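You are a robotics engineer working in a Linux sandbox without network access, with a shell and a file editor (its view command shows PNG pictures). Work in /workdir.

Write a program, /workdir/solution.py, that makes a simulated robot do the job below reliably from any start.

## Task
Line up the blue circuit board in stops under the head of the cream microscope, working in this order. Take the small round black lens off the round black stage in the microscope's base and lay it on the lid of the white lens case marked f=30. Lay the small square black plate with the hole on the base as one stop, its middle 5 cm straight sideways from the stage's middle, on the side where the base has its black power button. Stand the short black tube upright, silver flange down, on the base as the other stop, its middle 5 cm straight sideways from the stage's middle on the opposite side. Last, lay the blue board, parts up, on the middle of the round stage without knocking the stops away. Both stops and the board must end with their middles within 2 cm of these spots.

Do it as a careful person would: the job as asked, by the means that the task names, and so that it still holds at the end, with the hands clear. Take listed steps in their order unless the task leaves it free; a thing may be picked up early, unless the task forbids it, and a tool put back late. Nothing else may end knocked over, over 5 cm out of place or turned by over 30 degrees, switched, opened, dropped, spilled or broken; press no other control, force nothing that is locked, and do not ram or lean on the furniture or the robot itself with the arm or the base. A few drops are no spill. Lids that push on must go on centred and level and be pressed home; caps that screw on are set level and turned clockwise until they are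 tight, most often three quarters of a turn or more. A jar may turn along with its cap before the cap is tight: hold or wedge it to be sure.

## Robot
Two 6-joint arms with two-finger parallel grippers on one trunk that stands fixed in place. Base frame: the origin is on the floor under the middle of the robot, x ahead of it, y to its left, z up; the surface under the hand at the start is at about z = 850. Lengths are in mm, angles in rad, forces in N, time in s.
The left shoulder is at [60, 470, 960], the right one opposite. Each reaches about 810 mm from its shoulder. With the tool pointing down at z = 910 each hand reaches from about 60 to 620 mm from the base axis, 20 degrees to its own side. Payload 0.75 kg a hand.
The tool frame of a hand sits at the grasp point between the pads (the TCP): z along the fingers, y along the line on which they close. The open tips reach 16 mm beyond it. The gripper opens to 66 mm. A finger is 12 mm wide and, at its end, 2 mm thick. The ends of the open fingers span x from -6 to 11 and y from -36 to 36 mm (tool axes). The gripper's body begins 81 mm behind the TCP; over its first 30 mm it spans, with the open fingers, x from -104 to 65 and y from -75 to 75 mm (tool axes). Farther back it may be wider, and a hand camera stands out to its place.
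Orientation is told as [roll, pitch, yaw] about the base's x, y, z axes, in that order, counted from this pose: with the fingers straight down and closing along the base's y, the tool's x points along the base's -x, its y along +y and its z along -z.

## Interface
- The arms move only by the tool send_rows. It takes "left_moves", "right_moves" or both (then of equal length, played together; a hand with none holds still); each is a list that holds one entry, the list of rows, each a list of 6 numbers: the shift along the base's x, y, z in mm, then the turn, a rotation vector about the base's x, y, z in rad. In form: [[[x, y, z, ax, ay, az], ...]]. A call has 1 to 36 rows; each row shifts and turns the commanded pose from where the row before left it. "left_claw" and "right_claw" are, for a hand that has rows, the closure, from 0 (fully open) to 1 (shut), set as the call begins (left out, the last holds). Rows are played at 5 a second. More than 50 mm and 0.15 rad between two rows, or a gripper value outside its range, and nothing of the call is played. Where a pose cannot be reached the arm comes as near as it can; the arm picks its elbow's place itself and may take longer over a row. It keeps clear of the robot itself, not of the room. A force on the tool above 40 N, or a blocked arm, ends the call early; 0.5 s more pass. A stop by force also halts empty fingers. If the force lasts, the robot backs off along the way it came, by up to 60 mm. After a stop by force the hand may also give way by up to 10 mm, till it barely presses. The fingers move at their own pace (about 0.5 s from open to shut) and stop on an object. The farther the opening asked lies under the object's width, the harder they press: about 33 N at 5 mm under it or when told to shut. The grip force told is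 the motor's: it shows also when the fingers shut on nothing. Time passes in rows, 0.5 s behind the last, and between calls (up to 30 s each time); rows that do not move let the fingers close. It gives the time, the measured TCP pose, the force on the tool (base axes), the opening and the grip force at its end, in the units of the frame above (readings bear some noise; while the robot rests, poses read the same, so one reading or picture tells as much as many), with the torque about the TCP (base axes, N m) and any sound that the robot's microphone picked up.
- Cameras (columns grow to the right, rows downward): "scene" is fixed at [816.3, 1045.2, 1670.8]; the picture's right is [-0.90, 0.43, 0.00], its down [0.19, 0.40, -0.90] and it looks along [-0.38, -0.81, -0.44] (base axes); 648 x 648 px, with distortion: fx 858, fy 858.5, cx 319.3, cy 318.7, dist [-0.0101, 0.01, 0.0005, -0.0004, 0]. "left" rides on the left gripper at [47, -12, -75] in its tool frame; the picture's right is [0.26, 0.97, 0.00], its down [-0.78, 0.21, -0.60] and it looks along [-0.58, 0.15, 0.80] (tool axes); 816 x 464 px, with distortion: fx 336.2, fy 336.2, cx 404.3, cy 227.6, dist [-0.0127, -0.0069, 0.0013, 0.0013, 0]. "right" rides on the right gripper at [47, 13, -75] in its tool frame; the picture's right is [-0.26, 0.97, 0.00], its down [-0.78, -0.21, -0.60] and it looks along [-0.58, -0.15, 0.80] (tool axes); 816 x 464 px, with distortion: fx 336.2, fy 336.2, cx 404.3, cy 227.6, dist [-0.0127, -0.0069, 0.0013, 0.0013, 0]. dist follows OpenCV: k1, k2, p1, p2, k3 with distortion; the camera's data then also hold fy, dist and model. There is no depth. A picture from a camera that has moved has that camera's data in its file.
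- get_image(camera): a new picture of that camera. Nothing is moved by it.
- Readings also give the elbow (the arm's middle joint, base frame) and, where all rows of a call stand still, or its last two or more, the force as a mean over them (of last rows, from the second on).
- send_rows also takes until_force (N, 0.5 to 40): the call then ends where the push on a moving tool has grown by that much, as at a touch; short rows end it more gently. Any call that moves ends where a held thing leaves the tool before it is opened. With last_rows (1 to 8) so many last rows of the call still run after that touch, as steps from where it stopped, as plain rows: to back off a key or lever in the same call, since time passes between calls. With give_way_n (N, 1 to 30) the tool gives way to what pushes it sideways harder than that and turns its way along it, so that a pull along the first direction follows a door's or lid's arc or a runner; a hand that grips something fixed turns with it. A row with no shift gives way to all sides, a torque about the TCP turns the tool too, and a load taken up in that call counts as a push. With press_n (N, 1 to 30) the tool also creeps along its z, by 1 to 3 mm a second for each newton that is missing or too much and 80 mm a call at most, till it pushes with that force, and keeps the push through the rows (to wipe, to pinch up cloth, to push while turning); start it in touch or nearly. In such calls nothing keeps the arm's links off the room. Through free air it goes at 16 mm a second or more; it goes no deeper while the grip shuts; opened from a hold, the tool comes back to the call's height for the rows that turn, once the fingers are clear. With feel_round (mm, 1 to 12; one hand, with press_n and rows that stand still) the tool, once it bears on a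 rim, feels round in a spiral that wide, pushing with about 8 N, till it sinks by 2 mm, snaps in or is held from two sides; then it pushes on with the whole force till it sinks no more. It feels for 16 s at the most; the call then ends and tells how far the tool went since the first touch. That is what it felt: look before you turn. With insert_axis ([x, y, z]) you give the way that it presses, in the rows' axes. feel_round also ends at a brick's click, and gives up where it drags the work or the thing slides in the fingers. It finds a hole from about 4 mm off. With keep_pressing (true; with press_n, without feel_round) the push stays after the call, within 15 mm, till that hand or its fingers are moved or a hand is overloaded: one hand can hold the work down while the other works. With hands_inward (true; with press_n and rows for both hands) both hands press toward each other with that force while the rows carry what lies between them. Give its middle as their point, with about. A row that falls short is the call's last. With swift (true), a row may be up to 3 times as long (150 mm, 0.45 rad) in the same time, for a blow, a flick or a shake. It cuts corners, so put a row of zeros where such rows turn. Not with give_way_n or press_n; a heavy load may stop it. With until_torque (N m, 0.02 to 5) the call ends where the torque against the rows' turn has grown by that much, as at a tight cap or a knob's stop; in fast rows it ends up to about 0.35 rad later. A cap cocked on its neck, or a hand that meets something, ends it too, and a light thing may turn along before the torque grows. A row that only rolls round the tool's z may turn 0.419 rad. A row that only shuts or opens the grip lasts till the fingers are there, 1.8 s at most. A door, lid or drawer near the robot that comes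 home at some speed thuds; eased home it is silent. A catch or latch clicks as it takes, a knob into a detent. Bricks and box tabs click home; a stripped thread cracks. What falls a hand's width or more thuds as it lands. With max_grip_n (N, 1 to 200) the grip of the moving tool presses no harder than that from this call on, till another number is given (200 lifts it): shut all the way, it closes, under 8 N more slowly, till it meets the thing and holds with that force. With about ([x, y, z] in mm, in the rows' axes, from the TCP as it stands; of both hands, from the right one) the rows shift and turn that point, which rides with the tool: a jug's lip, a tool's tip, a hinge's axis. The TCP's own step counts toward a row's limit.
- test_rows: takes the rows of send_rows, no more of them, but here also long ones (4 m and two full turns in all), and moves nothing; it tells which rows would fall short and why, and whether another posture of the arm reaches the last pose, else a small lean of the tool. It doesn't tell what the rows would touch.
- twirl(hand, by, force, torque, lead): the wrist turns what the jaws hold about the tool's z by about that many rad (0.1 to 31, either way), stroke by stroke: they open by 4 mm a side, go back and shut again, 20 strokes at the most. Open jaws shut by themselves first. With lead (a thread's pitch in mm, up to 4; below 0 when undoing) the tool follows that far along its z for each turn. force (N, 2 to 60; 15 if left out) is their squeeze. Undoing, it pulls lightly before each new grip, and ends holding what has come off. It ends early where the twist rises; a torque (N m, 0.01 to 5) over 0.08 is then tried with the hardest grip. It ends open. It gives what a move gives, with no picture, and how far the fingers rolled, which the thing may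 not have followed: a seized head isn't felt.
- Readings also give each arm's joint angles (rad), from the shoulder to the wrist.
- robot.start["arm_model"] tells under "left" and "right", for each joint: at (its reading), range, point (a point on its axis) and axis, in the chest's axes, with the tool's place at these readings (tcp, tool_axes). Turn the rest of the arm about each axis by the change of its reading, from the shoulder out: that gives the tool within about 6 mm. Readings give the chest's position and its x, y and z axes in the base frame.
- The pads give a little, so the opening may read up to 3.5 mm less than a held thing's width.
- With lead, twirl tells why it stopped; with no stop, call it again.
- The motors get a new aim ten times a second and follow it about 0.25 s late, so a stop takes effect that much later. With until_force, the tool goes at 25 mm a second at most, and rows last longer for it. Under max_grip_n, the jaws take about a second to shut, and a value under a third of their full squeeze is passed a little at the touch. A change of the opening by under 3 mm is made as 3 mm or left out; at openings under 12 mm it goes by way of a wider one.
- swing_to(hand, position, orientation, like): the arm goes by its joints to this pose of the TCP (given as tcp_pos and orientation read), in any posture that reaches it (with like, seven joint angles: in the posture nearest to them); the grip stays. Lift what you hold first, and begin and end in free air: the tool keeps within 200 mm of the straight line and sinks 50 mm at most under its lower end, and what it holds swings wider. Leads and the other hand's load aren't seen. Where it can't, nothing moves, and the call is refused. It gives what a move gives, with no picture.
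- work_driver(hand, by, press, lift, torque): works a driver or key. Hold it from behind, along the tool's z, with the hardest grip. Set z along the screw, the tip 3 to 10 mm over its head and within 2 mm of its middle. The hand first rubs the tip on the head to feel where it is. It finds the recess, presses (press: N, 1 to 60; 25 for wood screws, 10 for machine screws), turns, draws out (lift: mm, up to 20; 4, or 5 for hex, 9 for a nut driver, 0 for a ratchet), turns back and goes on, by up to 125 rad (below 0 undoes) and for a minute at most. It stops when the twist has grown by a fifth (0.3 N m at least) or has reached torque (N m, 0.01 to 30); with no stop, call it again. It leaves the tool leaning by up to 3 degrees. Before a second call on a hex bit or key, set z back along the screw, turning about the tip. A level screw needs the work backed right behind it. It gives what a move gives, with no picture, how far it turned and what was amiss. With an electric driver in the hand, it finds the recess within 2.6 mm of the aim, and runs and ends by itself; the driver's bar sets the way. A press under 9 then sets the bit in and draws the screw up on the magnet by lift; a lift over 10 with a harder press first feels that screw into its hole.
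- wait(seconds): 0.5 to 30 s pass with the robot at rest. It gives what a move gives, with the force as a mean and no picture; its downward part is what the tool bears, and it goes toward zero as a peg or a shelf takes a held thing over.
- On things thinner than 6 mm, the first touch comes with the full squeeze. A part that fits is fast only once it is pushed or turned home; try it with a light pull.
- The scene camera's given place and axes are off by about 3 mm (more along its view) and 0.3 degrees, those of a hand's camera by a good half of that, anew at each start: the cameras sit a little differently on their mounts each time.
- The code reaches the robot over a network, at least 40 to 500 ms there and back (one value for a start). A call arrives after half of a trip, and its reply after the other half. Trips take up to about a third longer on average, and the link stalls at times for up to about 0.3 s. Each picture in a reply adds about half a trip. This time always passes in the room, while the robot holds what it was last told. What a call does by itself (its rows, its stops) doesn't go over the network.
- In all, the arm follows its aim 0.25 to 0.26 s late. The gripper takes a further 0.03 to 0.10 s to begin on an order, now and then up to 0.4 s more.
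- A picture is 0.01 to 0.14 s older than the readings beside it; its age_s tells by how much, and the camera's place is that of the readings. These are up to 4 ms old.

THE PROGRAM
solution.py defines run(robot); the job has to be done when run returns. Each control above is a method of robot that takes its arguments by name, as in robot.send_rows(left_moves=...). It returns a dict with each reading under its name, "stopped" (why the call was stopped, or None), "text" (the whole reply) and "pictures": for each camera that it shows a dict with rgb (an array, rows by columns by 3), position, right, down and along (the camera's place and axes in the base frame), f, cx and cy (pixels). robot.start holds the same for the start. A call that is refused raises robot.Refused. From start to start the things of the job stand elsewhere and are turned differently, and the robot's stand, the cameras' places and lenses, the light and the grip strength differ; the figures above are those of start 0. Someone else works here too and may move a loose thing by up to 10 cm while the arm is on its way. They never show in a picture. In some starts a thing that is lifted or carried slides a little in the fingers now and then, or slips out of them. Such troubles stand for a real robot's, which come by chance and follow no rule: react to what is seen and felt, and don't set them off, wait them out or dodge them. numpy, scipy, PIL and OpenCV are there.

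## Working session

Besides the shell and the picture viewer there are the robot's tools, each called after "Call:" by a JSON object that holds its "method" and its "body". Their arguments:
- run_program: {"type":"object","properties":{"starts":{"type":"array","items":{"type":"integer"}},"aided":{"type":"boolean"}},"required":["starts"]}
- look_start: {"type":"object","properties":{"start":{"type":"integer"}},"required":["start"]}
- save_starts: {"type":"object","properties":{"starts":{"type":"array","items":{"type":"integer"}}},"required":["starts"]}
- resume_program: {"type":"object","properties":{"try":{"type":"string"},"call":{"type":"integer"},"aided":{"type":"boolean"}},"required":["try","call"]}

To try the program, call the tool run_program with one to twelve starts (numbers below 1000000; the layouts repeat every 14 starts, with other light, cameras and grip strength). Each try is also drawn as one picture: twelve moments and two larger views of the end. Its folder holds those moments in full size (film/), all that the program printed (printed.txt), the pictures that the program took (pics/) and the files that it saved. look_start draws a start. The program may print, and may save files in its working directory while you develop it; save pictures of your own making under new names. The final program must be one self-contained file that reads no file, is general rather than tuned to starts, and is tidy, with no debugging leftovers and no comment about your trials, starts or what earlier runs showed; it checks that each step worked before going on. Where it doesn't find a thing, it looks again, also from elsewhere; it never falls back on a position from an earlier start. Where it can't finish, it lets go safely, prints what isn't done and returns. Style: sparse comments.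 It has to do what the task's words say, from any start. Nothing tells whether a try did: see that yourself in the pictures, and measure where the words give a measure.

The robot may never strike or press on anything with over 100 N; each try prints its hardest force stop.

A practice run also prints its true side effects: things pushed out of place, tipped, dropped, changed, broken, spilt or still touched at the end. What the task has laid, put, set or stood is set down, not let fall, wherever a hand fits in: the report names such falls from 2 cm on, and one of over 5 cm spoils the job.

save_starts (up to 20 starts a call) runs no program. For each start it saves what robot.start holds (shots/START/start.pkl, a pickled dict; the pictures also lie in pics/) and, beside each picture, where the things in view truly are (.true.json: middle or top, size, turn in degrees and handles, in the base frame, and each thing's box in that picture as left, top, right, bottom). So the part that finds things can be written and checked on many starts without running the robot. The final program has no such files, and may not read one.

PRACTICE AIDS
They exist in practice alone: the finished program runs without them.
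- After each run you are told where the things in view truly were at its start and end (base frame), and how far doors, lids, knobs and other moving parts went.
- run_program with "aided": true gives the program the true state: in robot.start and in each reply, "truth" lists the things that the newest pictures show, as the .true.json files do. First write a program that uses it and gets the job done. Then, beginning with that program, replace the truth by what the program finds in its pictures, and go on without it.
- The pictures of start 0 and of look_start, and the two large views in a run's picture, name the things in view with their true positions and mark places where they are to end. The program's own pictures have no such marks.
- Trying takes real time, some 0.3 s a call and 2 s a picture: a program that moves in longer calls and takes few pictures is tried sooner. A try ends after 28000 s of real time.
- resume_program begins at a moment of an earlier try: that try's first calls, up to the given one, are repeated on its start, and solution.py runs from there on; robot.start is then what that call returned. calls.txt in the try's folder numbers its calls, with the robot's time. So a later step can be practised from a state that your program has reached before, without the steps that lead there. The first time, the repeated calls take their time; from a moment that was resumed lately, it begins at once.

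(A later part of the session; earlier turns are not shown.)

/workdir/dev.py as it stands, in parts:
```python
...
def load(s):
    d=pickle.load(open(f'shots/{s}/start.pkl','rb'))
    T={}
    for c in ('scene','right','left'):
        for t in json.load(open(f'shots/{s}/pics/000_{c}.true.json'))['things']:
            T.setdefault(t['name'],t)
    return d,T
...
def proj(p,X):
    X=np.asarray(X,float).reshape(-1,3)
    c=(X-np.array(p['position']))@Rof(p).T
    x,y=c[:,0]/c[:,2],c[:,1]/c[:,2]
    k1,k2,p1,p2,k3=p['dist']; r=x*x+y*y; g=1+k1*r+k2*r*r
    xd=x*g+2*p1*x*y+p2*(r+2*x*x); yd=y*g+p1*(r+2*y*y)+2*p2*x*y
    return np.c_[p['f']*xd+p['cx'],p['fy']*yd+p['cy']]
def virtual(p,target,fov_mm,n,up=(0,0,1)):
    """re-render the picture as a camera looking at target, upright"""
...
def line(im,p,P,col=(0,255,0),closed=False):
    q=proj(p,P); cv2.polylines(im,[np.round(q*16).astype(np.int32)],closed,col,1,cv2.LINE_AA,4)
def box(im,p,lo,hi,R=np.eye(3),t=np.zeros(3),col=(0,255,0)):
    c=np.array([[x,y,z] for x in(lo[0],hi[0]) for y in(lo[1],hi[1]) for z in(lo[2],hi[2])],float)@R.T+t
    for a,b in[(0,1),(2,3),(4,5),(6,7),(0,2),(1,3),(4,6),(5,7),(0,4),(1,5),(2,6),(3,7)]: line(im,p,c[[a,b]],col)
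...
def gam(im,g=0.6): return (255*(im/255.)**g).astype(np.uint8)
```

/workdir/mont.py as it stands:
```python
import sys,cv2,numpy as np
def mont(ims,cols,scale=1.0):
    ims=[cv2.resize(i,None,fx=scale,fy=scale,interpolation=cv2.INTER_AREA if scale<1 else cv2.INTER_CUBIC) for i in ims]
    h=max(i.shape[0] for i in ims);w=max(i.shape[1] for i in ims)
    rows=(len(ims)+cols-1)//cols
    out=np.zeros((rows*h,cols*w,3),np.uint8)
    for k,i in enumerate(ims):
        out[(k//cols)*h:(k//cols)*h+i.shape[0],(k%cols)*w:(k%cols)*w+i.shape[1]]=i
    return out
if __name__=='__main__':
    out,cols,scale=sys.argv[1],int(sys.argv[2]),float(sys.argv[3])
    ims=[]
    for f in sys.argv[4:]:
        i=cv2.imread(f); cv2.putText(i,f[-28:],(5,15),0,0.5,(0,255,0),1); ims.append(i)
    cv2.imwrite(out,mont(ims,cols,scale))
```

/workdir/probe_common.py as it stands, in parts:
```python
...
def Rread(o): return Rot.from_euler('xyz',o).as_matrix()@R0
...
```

Call:
{"method": "run_program", "body": {"starts": [11], "aided": true}}

```text
start 11: the program ran to its end; ended at 70 s after 66 calls; force stops 0; side effects: none; picture: runs/003_start11/film.png
truly, at the start (base frame, mm): mounted lens middle [500.0, -50.0, 918.0], turned -180.0 degrees; lens case middle [274.0, 87.0, 861.0], turned 150.0 degrees; cage plate middle [323.0, -32.0, 854.0], turned -14.0 degrees; microscope stage top [500.0, -50.0, 912.0], turned -90.0 degrees; post holder middle [255.0, -6.0, 869.0], turned 85.0 degrees; photodiode board middle [316.0, -193.0, 858.0], turned -180.0 degrees; stereo microscope power button middle [397.0, 20.0, 878.0], slid to -0.0 (shut 0.0, open 2.0); microscope head middle [526.0, -50.0, 1120.0], slid to 23.8 (shut 0.0, open 24.0); stereo microscope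 middle [530.0, -50.0, 1016.0], turned -90.0 degrees; parts box middle [575.0, 160.0, 864.0], turned -92.0 degrees; microscope focus knob middle [630.0, -87.0, 1000.0], turned to 297.3 degrees (shut 0.0, open 300.0); fibre holder middle [540.0, -310.0, 858.0], turned 180.0 degrees; plastic wrapping film middle [397.0, 368.0, 853.0], its own corners [[509.0, 500.0, 858.0], [270.0, 475.0, 850.0], [307.0, 236.0, 856.0], [496.0, 256.0, 850.0]], 92% lying open; fibre holder middle [540.0, -420.0, 858.0], turned 180.0 degrees; cleaning swab middle [649.0, 190.0, 856.0], turned -91.0 degrees
truly, at the end (base frame, mm): mounted lens middle [500.0, -50.0, 918.0], turned -180.0 degrees; lens case middle [274.0, 87.0, 861.0], turned 150.0 degrees; cage plate middle [323.0, -32.0, 854.0], turned -14.0 degrees; microscope stage top [500.0, -50.0, 912.0], turned -90.0 degrees; post holder middle [255.0, -6.0, 869.0], turned 85.0 degrees; photodiode board middle [316.0, -193.0, 858.0], turned -180.0 degrees; stereo microscope power button middle [397.0, 20.0, 878.0], slid to -0.0 (shut 0.0, open 2.0); microscope head middle [526.0, -50.0, 1120.0], slid to 23.8 (shut 0.0, open 24.0); stereo microscope middle [530.0, -50.0, 1016.0], turned -90.0 degrees; fibre holder middle [540.0, -310.0, 858.0], turned 180.0 degrees; parts box middle [575.0, 160.0, 864.0], turned -92.0 degrees; microscope focus knob middle [630.0, -87.0, 1000.0], turned to 297.3 degrees (shut 0.0, open 300.0); plastic wrapping film middle [397.0, 368.0, 853.0], its own corners [[509.0, 500.0, 858.0], [270.0, 475.0, 850.0], [307.0, 236.0, 856.0], [496.0, 256.0, 850.0]], 92% lying open; fibre holder middle [540.0, -420.0, 858.0], turned 180.0 degrees; cleaning swab middle [649.0, 190.0, 856.0], turned -91.0 degrees
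truly, parts that move: stereo microscope power button slides from 0 (shut) to 2 (open) mm: -0 at the start, -0 to -0 on the way, -0 at the end; microscope head slides from 0 (shut) to 24 (open) mm: 23.8 at the start, 23.8 to 23.8 on the way, 23.8 at the end; microscope focus knob turns from 0 (shut) to 300 (open) degrees: 297.3 at the start, 297.3 to 297.3 on the way, 297.3 at the end; fusion splicer power button slides from 0 (shut) to 2 (open) mm: -0 at the start, -0 to -0 on the way, -0 at the end
 [1.234, -0.389, 0.0, 2.005, -0.569, 1.384, -1.841] w 66.0 None []
t 29.9 cmd [ 250. -250. 1080.] err [-2.4 -2.   2.5] [-1.3  0.7  0.1] F [-7.2, -8.0, -8.0] q [0.864, -0.22, 0.0, 1.735, -0.005, 1.651, -2.264] w 66.0 None []
t 33.6 cmd [ 250. -250. 1080.] err [-0.8 -1.   2.5] [-0.   1.3  0.2] F [2.1, 2.1, 4.9] q [0.846, -0.218, 0.0, 1.735, 0.016, 1.642, -0.726] w 66.0 None []
t 37.5 cmd [ 250. -250. 1080.] err [ 0.7 -0.1 -0.3] [-0.3  0.2  0.1] F [6.2, 6.2, 5.2] q [0.857, -0.22, 0.0, 1.745, 0.0, 1.623, 0.855] w 66.0 None []
t 39.5 cmd [ 305. -193. 1000.] err [-5.  -3.8  1.5] [-0.1  0.   0. ] F [-8.4, -8.3, -2.7] q [0.85, 0.033, 0.0, 1.728, -0.002, 1.382, 0.85] w 66.0 None []
t 41.6 cmd [ 305. -193.  950.] err [-2.2 -1.3  6.6] [ 0.5 -0.5  0. ] F [0.9, 0.7, 5.5] q [0.85, 0.075, 0.0, 1.831, 0.0, 1.225, 0.848] w 66.0 None []
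t 43.8 cmd [ 305. -193.  910.] err [-2.  -1.4  5.5] [ 0.4 -0.5  0. ] F [0.5, 0.8, 6.5] q [0.848, 0.127, 0.0, 1.909, 0.0, 1.094, 0.848] w 66.0 None []
t 45.8 cmd [ 305. -193.  885.] err [-2.4 -1.5  6.1] [ 0.5 -0.5  0. ] F [0.8, 2.0, 5.8] q [0.848, 0.166, 0.0, 1.95, -0.002, 1.014, 0.848] w 66.0 None []
t 48.1 cmd [ 290. -193.  920.] err [-0.9 -3.4 -4.1] [-0.5  0.3 -0.1] F [7.0, 11.0, -1.5] q [1.038, 0.01, 0.0, 2.105, -0.386, 0.892, 1.262] w 66.0 None []
t 50.5 cmd [ 280. -193.  900.] err [-0.7 -3.2  3.4] [ 0.  -0.3  0. ] F [2.5, 3.8, 4.3] q [1.208, 0.01, 0.0, 2.258, -0.829, 0.82, 1.775] w 66.0 None []
t 53.9 cmd [ 290. -220.  900.] err [-3.2 -3.  -1.8] [-0.1  1.3  0.4] F [3.6, 7.8, -5.6] q [0.791, -0.188, 0.0, 2.499, 0.262, 0.246, -0.318] w 66.0 None []
t 56.0 cmd [ 290. -220.  960.] err [-3.6 -4.  -5.4] [-0.4  1.7  0.3] F [1.9, 1.9, -9.4] q [0.789, -0.326, 0.0, 2.391, 0.133, 0.499, -0.182] w 66.0 None []
t 58.3 cmd [300. -60. 930.] err [-2.  -5.3  0.1] [0.3 0.5 0.4] F [-4.6, -12.3, -1.5] q [1.061, 0.234, 0.0, 1.749, -0.072, 0.817, 0.223] w 66.0 None []
t 60.7 cmd [240. -30. 930.] err [-1.4 -5.2 -0.2] [0.2 0.4 0.3] F [-3.6, -13.4, -2.8] q [1.227, 0.243, 0.0, 1.737, -0.147, 0.838, 0.429] w 66.0 None []
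t 63.5 cmd [240. -30. 930.] err [-1.8 -4.8 -0.2] [0.3 0.6 0.2] F [-1.8, -3.6, 2.2] q [1.227, 0.244, 0.0, 1.735, -0.143, 0.838, 0.429] w 32.9 None []
t 66.2 cmd [240. -30. 930.] err [-1.5 -4.7 -0.3] [0.2 0.4 0.1] F [-0.6, -0.6, 4.0] q [1.229, 0.244, 0.0, 1.735, -0.148, 0.838, 0.435] w 0.0 None []
t 69.5 cmd [ 250. -200. 1050.] err [-1.5 -0.4 -7.3] [-1.1  0.5  0.1] F [0.5, 1.8, -8.0] q [0.963, -0.084, 0.0, 1.728, -0.003, 1.52, 0.96] w 65.8 None []
```

```bash
cd /workdir; ls runs/003_start11 runs/003_start11/pics | head -30; head -60 runs/003_start11/printed.txt | cut -c1-260; head -8 runs/003_start11/calls.txt | cut -c1-200; cat > m2.py <<'EOF'
from dev import *
L=pickle.load(open('runs/003_start11/log.pkl','rb'))
ims=[L[i]['pictures']['right']['rgb'][...,::-1] for i in (10,12,13,14,15,16,17,19)]
cv2.imwrite('v/a.png',mont(ims,2))
EOF
python3 m2.py
```

```text
runs/003_start11:
calls.txt
film
film.png
log.pkl
pics
printed.txt
solution.py

runs/003_start11/pics:
000_left.json
000_left.png
000_right.json
000_right.png
000_scene.json
000_scene.png
002_scene.json
002_scene.png
003_right.json
003_right.png
005_scene.json
005_scene.png
006_right.json
006_right.png
008_scene.json
008_scene.png
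009_right.json
009_right.png
011_scene.json
011_scene.png
t 1.7 cmd [ 250. -250. 1100.] err [ 0.   1.5 -1.1] [-0.7  0.5  0. ] F [6.9, 10.7, 7.1] q [0.862, -0.208, 0.0, 1.669, 0.0, 1.695, 0.86] w 66.0 None []
time: 1.7
left_tcp_pos: [282.7, 65.2, 1075.9]
left_orientation: [0.012, 0.005, 0.0]
left_contact_force: [3.5, -4.3, 3.5]
left_mean force: [3.45, -4.78, 3.73]
left_moment: [0.12, 0.13, -0.1]
left_grip_width: 66.0
left_gripper_force: 0.1
left_joint angles: [1.068, 0.398, 0.0, 0.963, -0.002, 1.792, 1.068]
left_elbow: [142.0, 319.9, 1213.1]
right_tcp_pos: [250.0, -248.5, 1098.9]
right_orientation: [-0.012, 0.009, 0.0]
right_contact_force: [6.9, 10.7, 7.1]
right_mean force: [6.35, 9.28, 7.0]
right_moment: [-0.22, 0.33, -0.03]
right_grip_width: 66.0
right_gripper_force: 0.1
right_joint angles: [0.862, -0.208, 0.0, 1.669, 0.0, 1.695, 0.86]
right_elbow: [57.9, -473.0, 1266.1]
right joints allow a turn about the tool's z of: [2.094, -3.84]
chest position: [-0.0, -0.1, 960.0]
chest axes: [[1.0, 0.0, 0.0], [0.0, 1.0, 0.0], [0.0, 0.0, 1.0]]
dict_keys(['stopped', 'text', 'taken', 'truth', 'pictures']) taken
t 4.4 cmd [ 250. -250. 1080.] err [-1.3  0.3 -0.4] [-0.5  0.2  0.3] F [5.0, 10.1, 6.1] q [1.187, -0.398, 0.0, 1.991, -0.492, 1.368, 1.234] w 66.0 None []
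t 6.8 cmd [ 250. -250. 1080.] err [-1.2  1.5  0.3] [-0.6 -0.   0.6] F [5.2, 11.1, 3.5] q [1.412, -0.435, 0.0, 2.168, -0.888, 1.344, 1.578] w 66.0 None []
t 9.9 cmd [ 250. -250. 1080.] err [-1.1 -0.9  0.4] [-0.3  0.5  0.5] F [2.3, 7.2, 5.0] q [0.932, -0.752, 0.0, 2.354, -0.164, 0.689, 0.218] w 66.0 None []
t 13.0 cmd [ 250. -250. 1080.] err [-2.9 -2.2  1.3] [0.3 1.1 0.3] F [-8.4, -1.4, -5.9] q [0.325, -0.517, 0.0, 2.225, 0.883, 1.251, -1.459] w 66.0 None []
t 16.3 cmd [ 250. -250. 1080.] err [-1.2 -3.1  2.5] [ 0.5  1.4 -0.1] F [-6.2, -7.5, -7.9] q [0.838, -0.23, 0.0, 1.745, 0.023, 1.635, -0.731] w 66.0 None []
t 19.5 cmd [ 250. -250. 1080.] err [-1.4 -2.7  2.5] [-0.4  1.4 -0.1] F [-4.5, -5.5, -4.6] q [0.846, -0.22, 0.0, 1.737, 0.012, 1.648, -1.508] w 66.0 None []
t 22.5 cmd [ 250. -250. 1080.] err [-1.8 -2.9  3.1] [-0.9  1.2 -0.1] F [-7.9, -6.0, -7.8] q [0.853, -0.22, 0.0, 1.733, 0.005, 1.653, -2.114] w 66.0 None []
t 24.6 cmd [ 250. -250. 1080.] err [-1.7 -2.5  2.9] [-1.3  1.1 -0.3] F [-2.4, -3.1, -1.9] q [0.859, -0.216, 0.0, 1.731, -0.002, 1.655, -2.262] w 66.0 None []
t 26.9 cmd [ 250. -250. 1080.] err [-1.   0.5 -0.3] [-2.   1.8 -0.5] F [4.5, 10.2, 5.5] q [1.234, -0.389, 0.0, 2.005, -0.569, 1.384, -1.841] w 66.0 None []
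t 29.9 cmd [ 250. -250. 1080.] err [-2.4 -2.   2.5] [-1.3  0.7  0.1] F [-7.2, -8.0, -8.0] q [0.864, -0.22, 0.0, 1.735, -0.005, 1.651, -2.264] w 66.0 None []
t 33.6 cmd [ 250. -250. 1080.] err [-0.8 -1.   2.5] [-0.   1.3  0.2] F [2.1, 2.1, 4.9] q [0.846, -0.218, 0.0, 1.735, 0.016, 1.642, -0.726] w 66.0 None []
t 37.5 cmd [ 250. -250. 1080.] err [ 0.7 -0.1 -0.3] [-0.3  0.2  0.1] F [6.2, 6.2, 5.2] q [0.857, -0.22, 0.0, 1.745, 0.0, 1.623, 0.855] w 66.0 None []
t 39.5 cmd [ 305. -193. 1000.] err [-5.  -3.8  1.5] [-0.1  0.   0. ] F [-8.4, -8.3, -2.7] q [0.85, 0.033, 0.0, 1.728, -0.002, 1.382, 0.85] w 66.0 None []
t 41.6 cmd [ 305. -193.  950.] err [-2.2 -1.3  6.6] [ 0.5 -0.5  0. ] F [0.9, 0.7, 5.5] q [0.85, 0.075, 0.0, 1.831, 0.0, 1.225, 0.848] w 66.0 None []
t 43.8 cmd [ 305. -193.  910.] err [-2.  -1.4  5.5] [ 0.4 -0.5  0. ] F [0.5, 0.8, 6.5] q [0.848, 0.127, 0.0, 1.909, 0.0, 1.094, 0.848] w 66.0 None []
t 45.8 cmd [ 305. -193.  885.] err [-2.4 -1.5  6.1] [ 0.5 -0.5  0. ] F [0.8, 2.0, 5.8] q [0.848, 0.166, 0.0, 1.95, -0.002, 1.014, 0.848] w 66.0 None []
t 48.1 cmd [ 290. -193.  920.] err [-0.9 -3.4 -4.1] [-0.5  0.3 -0.1] F [7.0, 11.0, -1.5] q [1.038, 0.01, 0.0, 2.105, -0.386, 0.892, 1.262] w 66.0 None []
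t 50.5 cmd [ 280. -193.  900.] err [-0.7 -3.2  3.4] [ 0.  -0.3  0. ] F [2.5, 3.8, 4.3] q [1.208, 0.01, 0.0, 2.258, -0.829, 0.82, 1.775] w 66.0 None []
t 53.9 cmd [ 290. -220.  900.] err [-3.2 -3.  -1.8] [-0.1  1.3  0.4] F [3.6, 7.8, -5.6] q [0.791, -0.188, 0.0, 2.499, 0.262, 0.246, -0.318] w 66.0 None []
t 56.0 cmd [ 290. -220.  960.] err [-3.6 -4.  -5.4] [-0.4  1.7  0.3] F [1.9, 1.9, -9.4] q [0.789, -0.326, 0.0, 2.391, 0.133, 0.499, -0.182] w 66.0 None []
t 58.3 cmd [300. -60. 930.] err [-2.  -5.3  0.1] [0.3 0.5 0.4] F [-4.6, -12.3, -1.5] q [1.061, 0.234, 0.0, 1.749, -0.072, 0.817, 0.223] w 66.0 None []
t 60.7 cmd [240. -30. 930.] err [-1.4 -5.2 -0.2] [0.2 0.4 0.3] F [-3.6, -13.4, -2.8] q [1.227, 0.243, 0.0, 1.737, -0.147, 0.838, 0.429] w 66.0 None []
t 63.5 cmd [240. -30. 930.] err [-1.8 -4.8 -0.2] [0.3 0.6 0.2] F [-1.8, -3.6, 2.2] q [1.227, 0.244, 0.0, 1.735, -0.143, 0.838, 0.429] w 32.9 None []
t 66.2 cmd [240. -30. 930.] err [-1.5 -4.7 -0.3] [0.2 0.4 0.1] F [-0.6, -0.6, 4.0] q [1.229, 0.244, 0.0, 1.735, -0.148, 0.838, 0.435] w 0.0 None []
t 69.5 cmd [ 250. -200. 1050.] err [-1.5 -0.4 -7.3] [-1.1  0.5  0.1] F [0.5, 1.8, -8.0] q [0.963, -0.084, 0.0, 1.728, -0.003, 1.52, 0.96] w 65.8 None []
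1 1.7 s send_rows
2 1.9 s get_image
3 2.2 s get_image
4 4.4 s send_rows
5 4.6 s get_image
6 4.9 s get_image
7 6.8 s send_rows
8 7.0 s get_image
```

View /workdir/v/a.png

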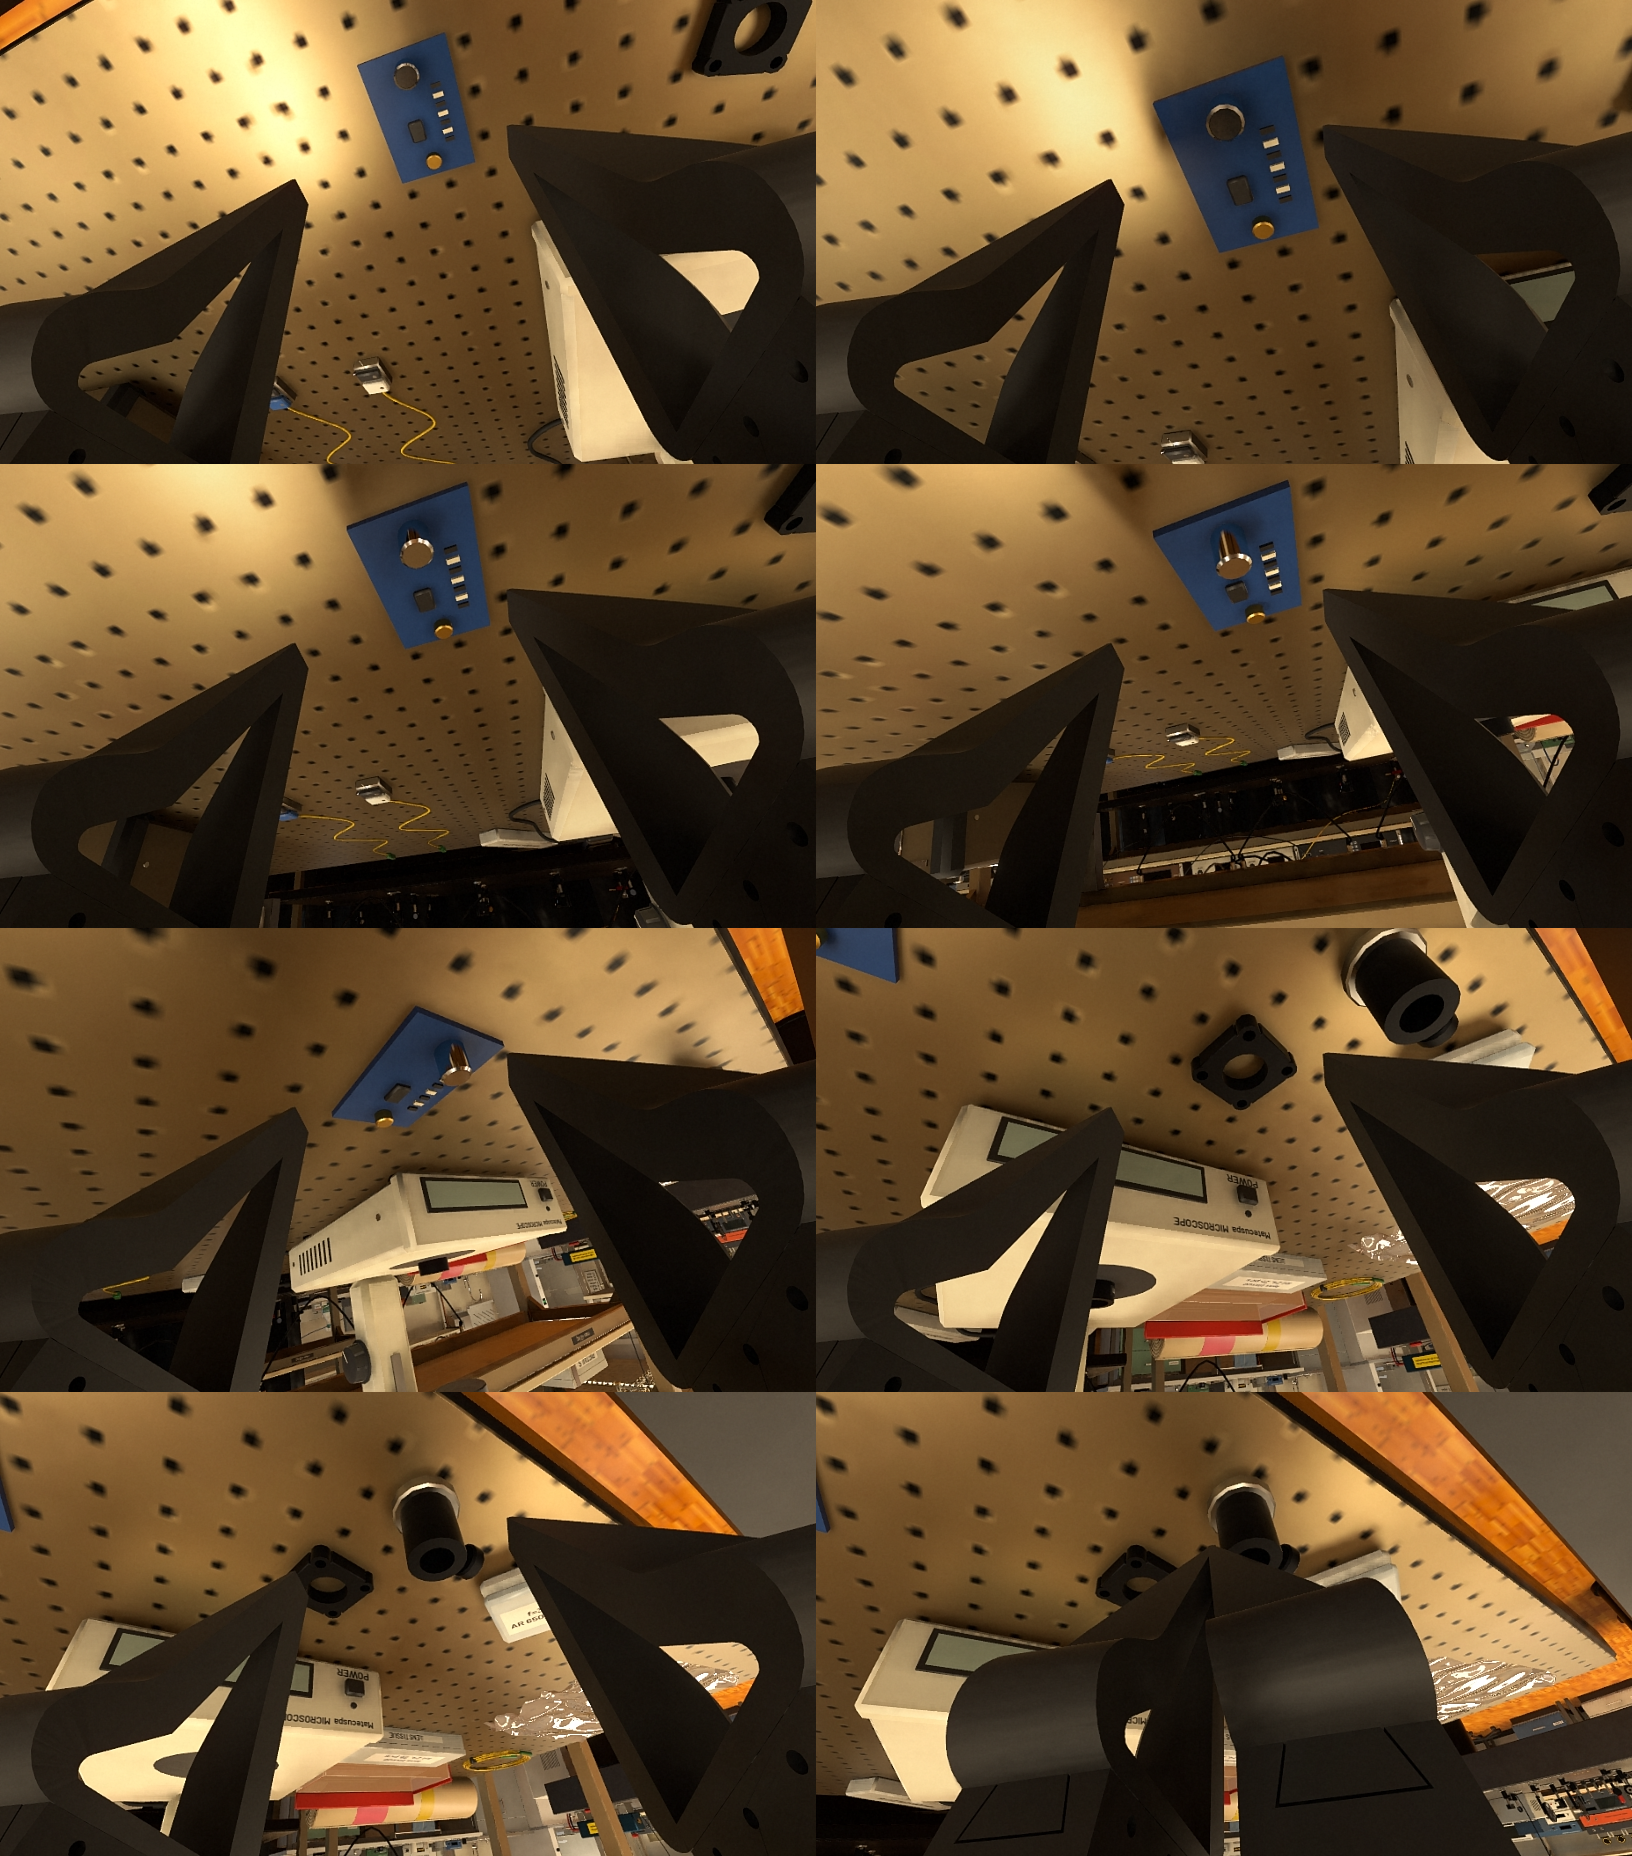

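```bash
cd /workdir; cat > m3.py <<'EOF'
from dev import *
from probe_common import *
L=pickle.load(open('runs/003_start11/log.pkl','rb'))
ims=[]
for i in (0,2,4,5,7,8):
    r=L[i];p=r['pictures']['scene'];t=np.array(r['right_tcp_pos']);R=Rread(r['right_orientation'])
    im,q=virtual(p,t+R@[-20,0,-100],340,640);im=gam(im,0.55)
    box(im,q,[-104,-75,-111],[65,75,-81],R,t)
    line(im,q,t+np.array([[0,0,16],[0,0,-200]])@R.T,(0,0,255))
    line(im,q,t+np.array([[0,-33,0],[0,33,0]])@R.T,(0,0,255))
    line(im,q,t+np.array([[47,13,-75],[0,0,0]])@R.T,(255,0,0))
    ims.append(im)
cv2.imwrite('v/a.png',mont(ims,3))
EOF
python3 m3.py
```

```text
(no output)
```

View /workdir/v/a.png

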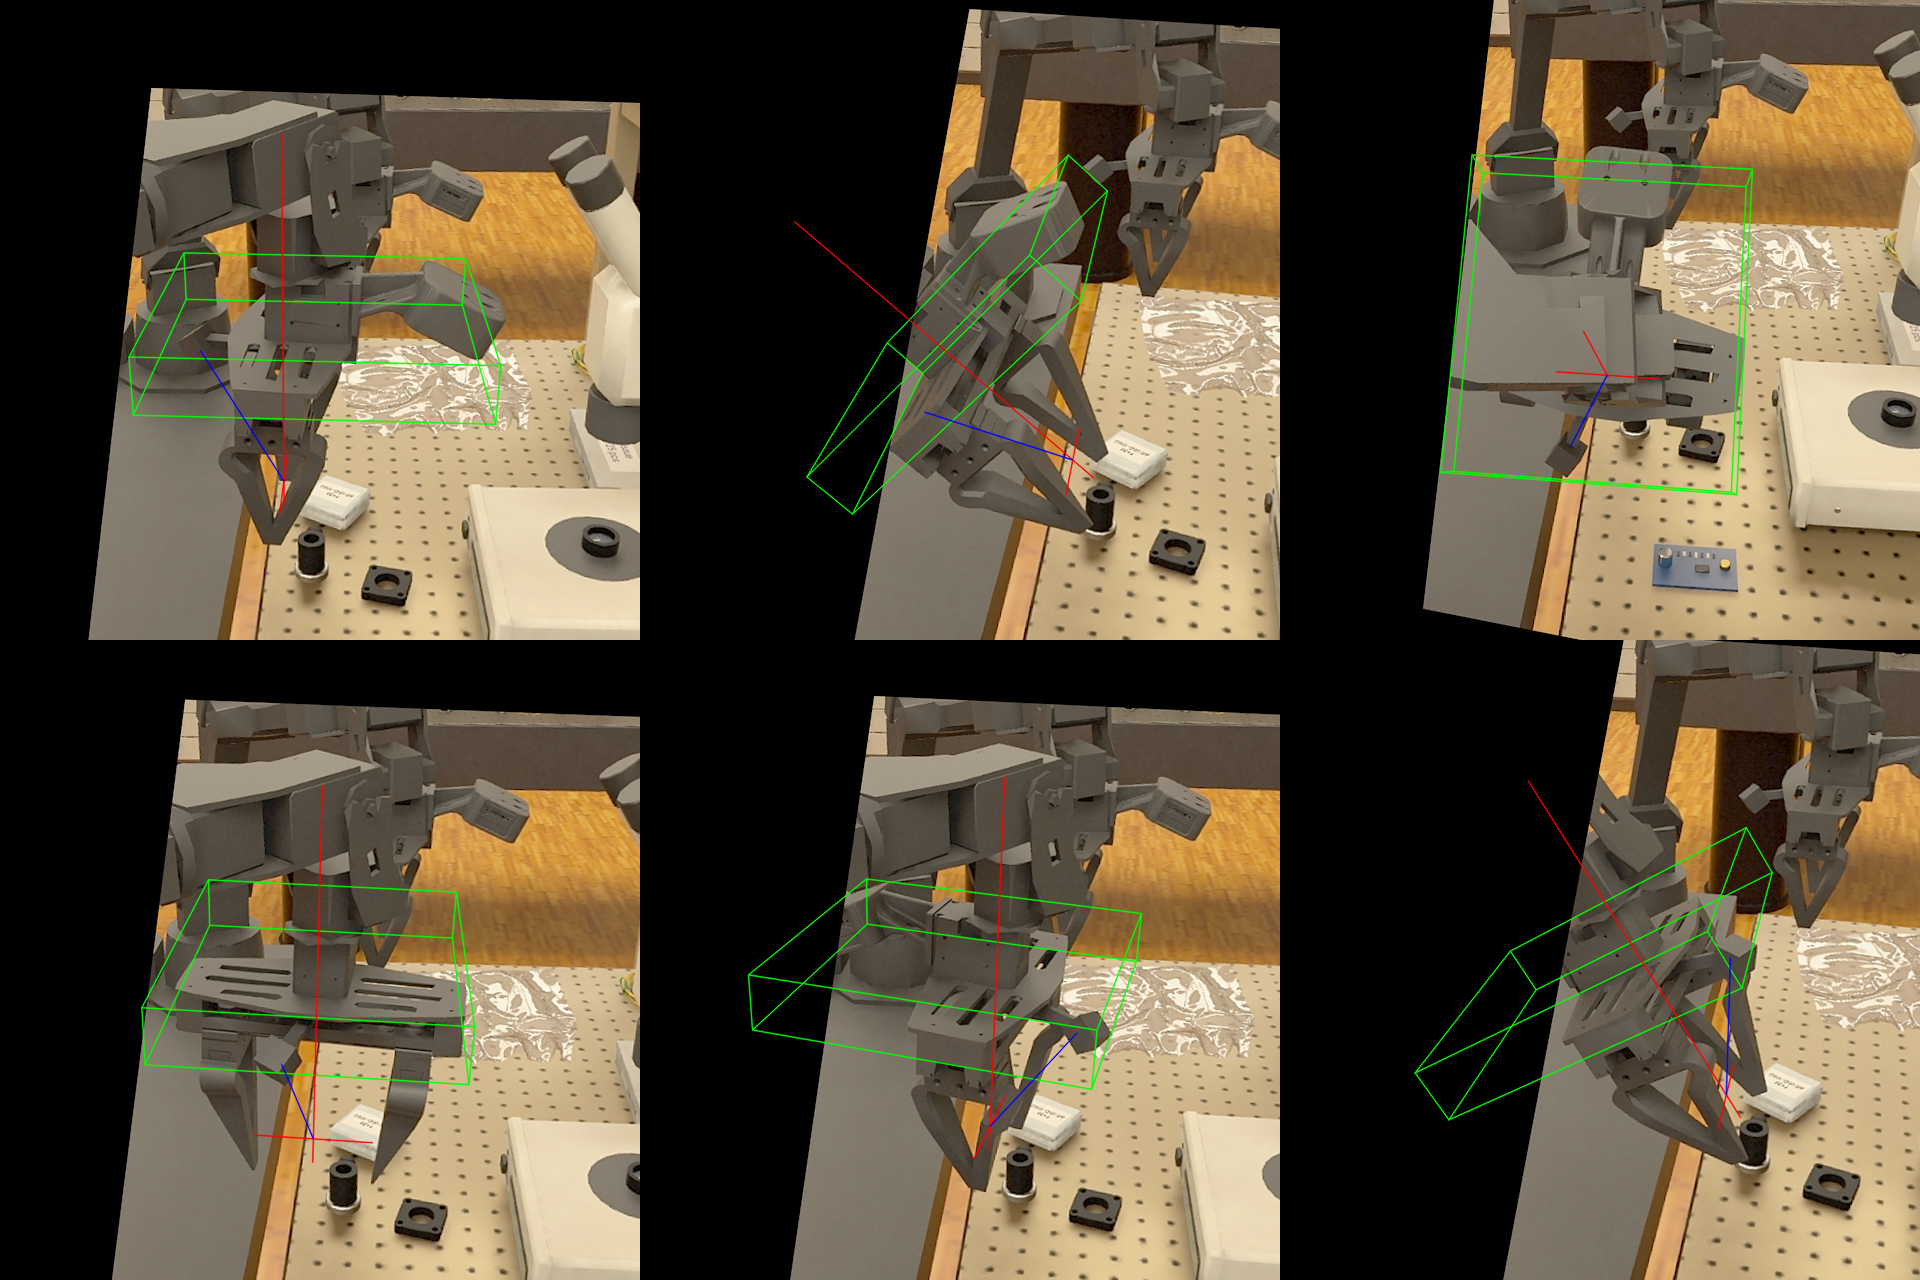

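```bash
cd /workdir; cat > g0.py <<'EOF'
from dev import *
for s in [4,7,9,11,13,17,18,21,25,12]:
    d,T=load(s); S=np.array(T['microscope stage']['top']); p=d['pictures']['scene']
    xs=np.arange(-280,200,1.)+S[0];ys=np.arange(-450,450,1.)+S[1]
    X,Y=np.meshgrid(xs,ys);m=proj(p,np.c_[X.ravel(),Y.ravel(),np.full(X.size,850)]).reshape(*X.shape,2).astype(np.float32)
    g=np.log(cv2.remap(p['rgb'].astype(np.float32).mean(2)+5,m[...,0],m[...,1],cv2.INTER_LINEAR,borderMode=cv2.BORDER_REPLICATE))
    g=np.clip(cv2.GaussianBlur(g,(0,0),5)-cv2.GaussianBlur(g,(0,0),1.5),-.3,.3)
    out=[]
    for ax,c in((0,xs-S[0]),(1,ys-S[1])):
        pr=g.sum(ax);P=np.arange(23,28,.01);A=np.exp(2j*np.pi*c[None]/P[:,None])@pr;k=np.argmax(abs(A));out+=[round(P[k],2),round(np.angle(A[k])/2/np.pi*P[k],1)]
    print(s,out)
EOF
python3 g0.py
```

```text
4 [np.float64(24.89), np.float64(11.1), np.float64(25.06), np.float64(10.7)]
7 [np.float64(24.64), np.float64(7.6), np.float64(24.81), np.float64(6.3)]
9 [np.float64(24.6), np.float64(10.2), np.float64(25.17), np.float64(7.2)]
11 [np.float64(24.67), np.float64(8.4), np.float64(24.6), np.float64(-12.3)]
13 [np.float64(24.76), np.float64(-10.1), np.float64(24.88), np.float64(10.9)]
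17 [np.float64(25.25), np.float64(-9.6), np.float64(25.15), np.float64(-6.5)]
18 [np.float64(25.15), np.float64(-12.4), np.float64(24.82), np.float64(5.7)]
21 [np.float64(25.31), np.float64(-11.8), np.float64(25.3), np.float64(8.5)]
25 [np.float64(25.21), np.float64(-8.4), np.float64(24.87), np.float64(11.6)]
12 [np.float64(24.83), np.float64(8.7), np.float64(24.82), np.float64(-10.7)]
```

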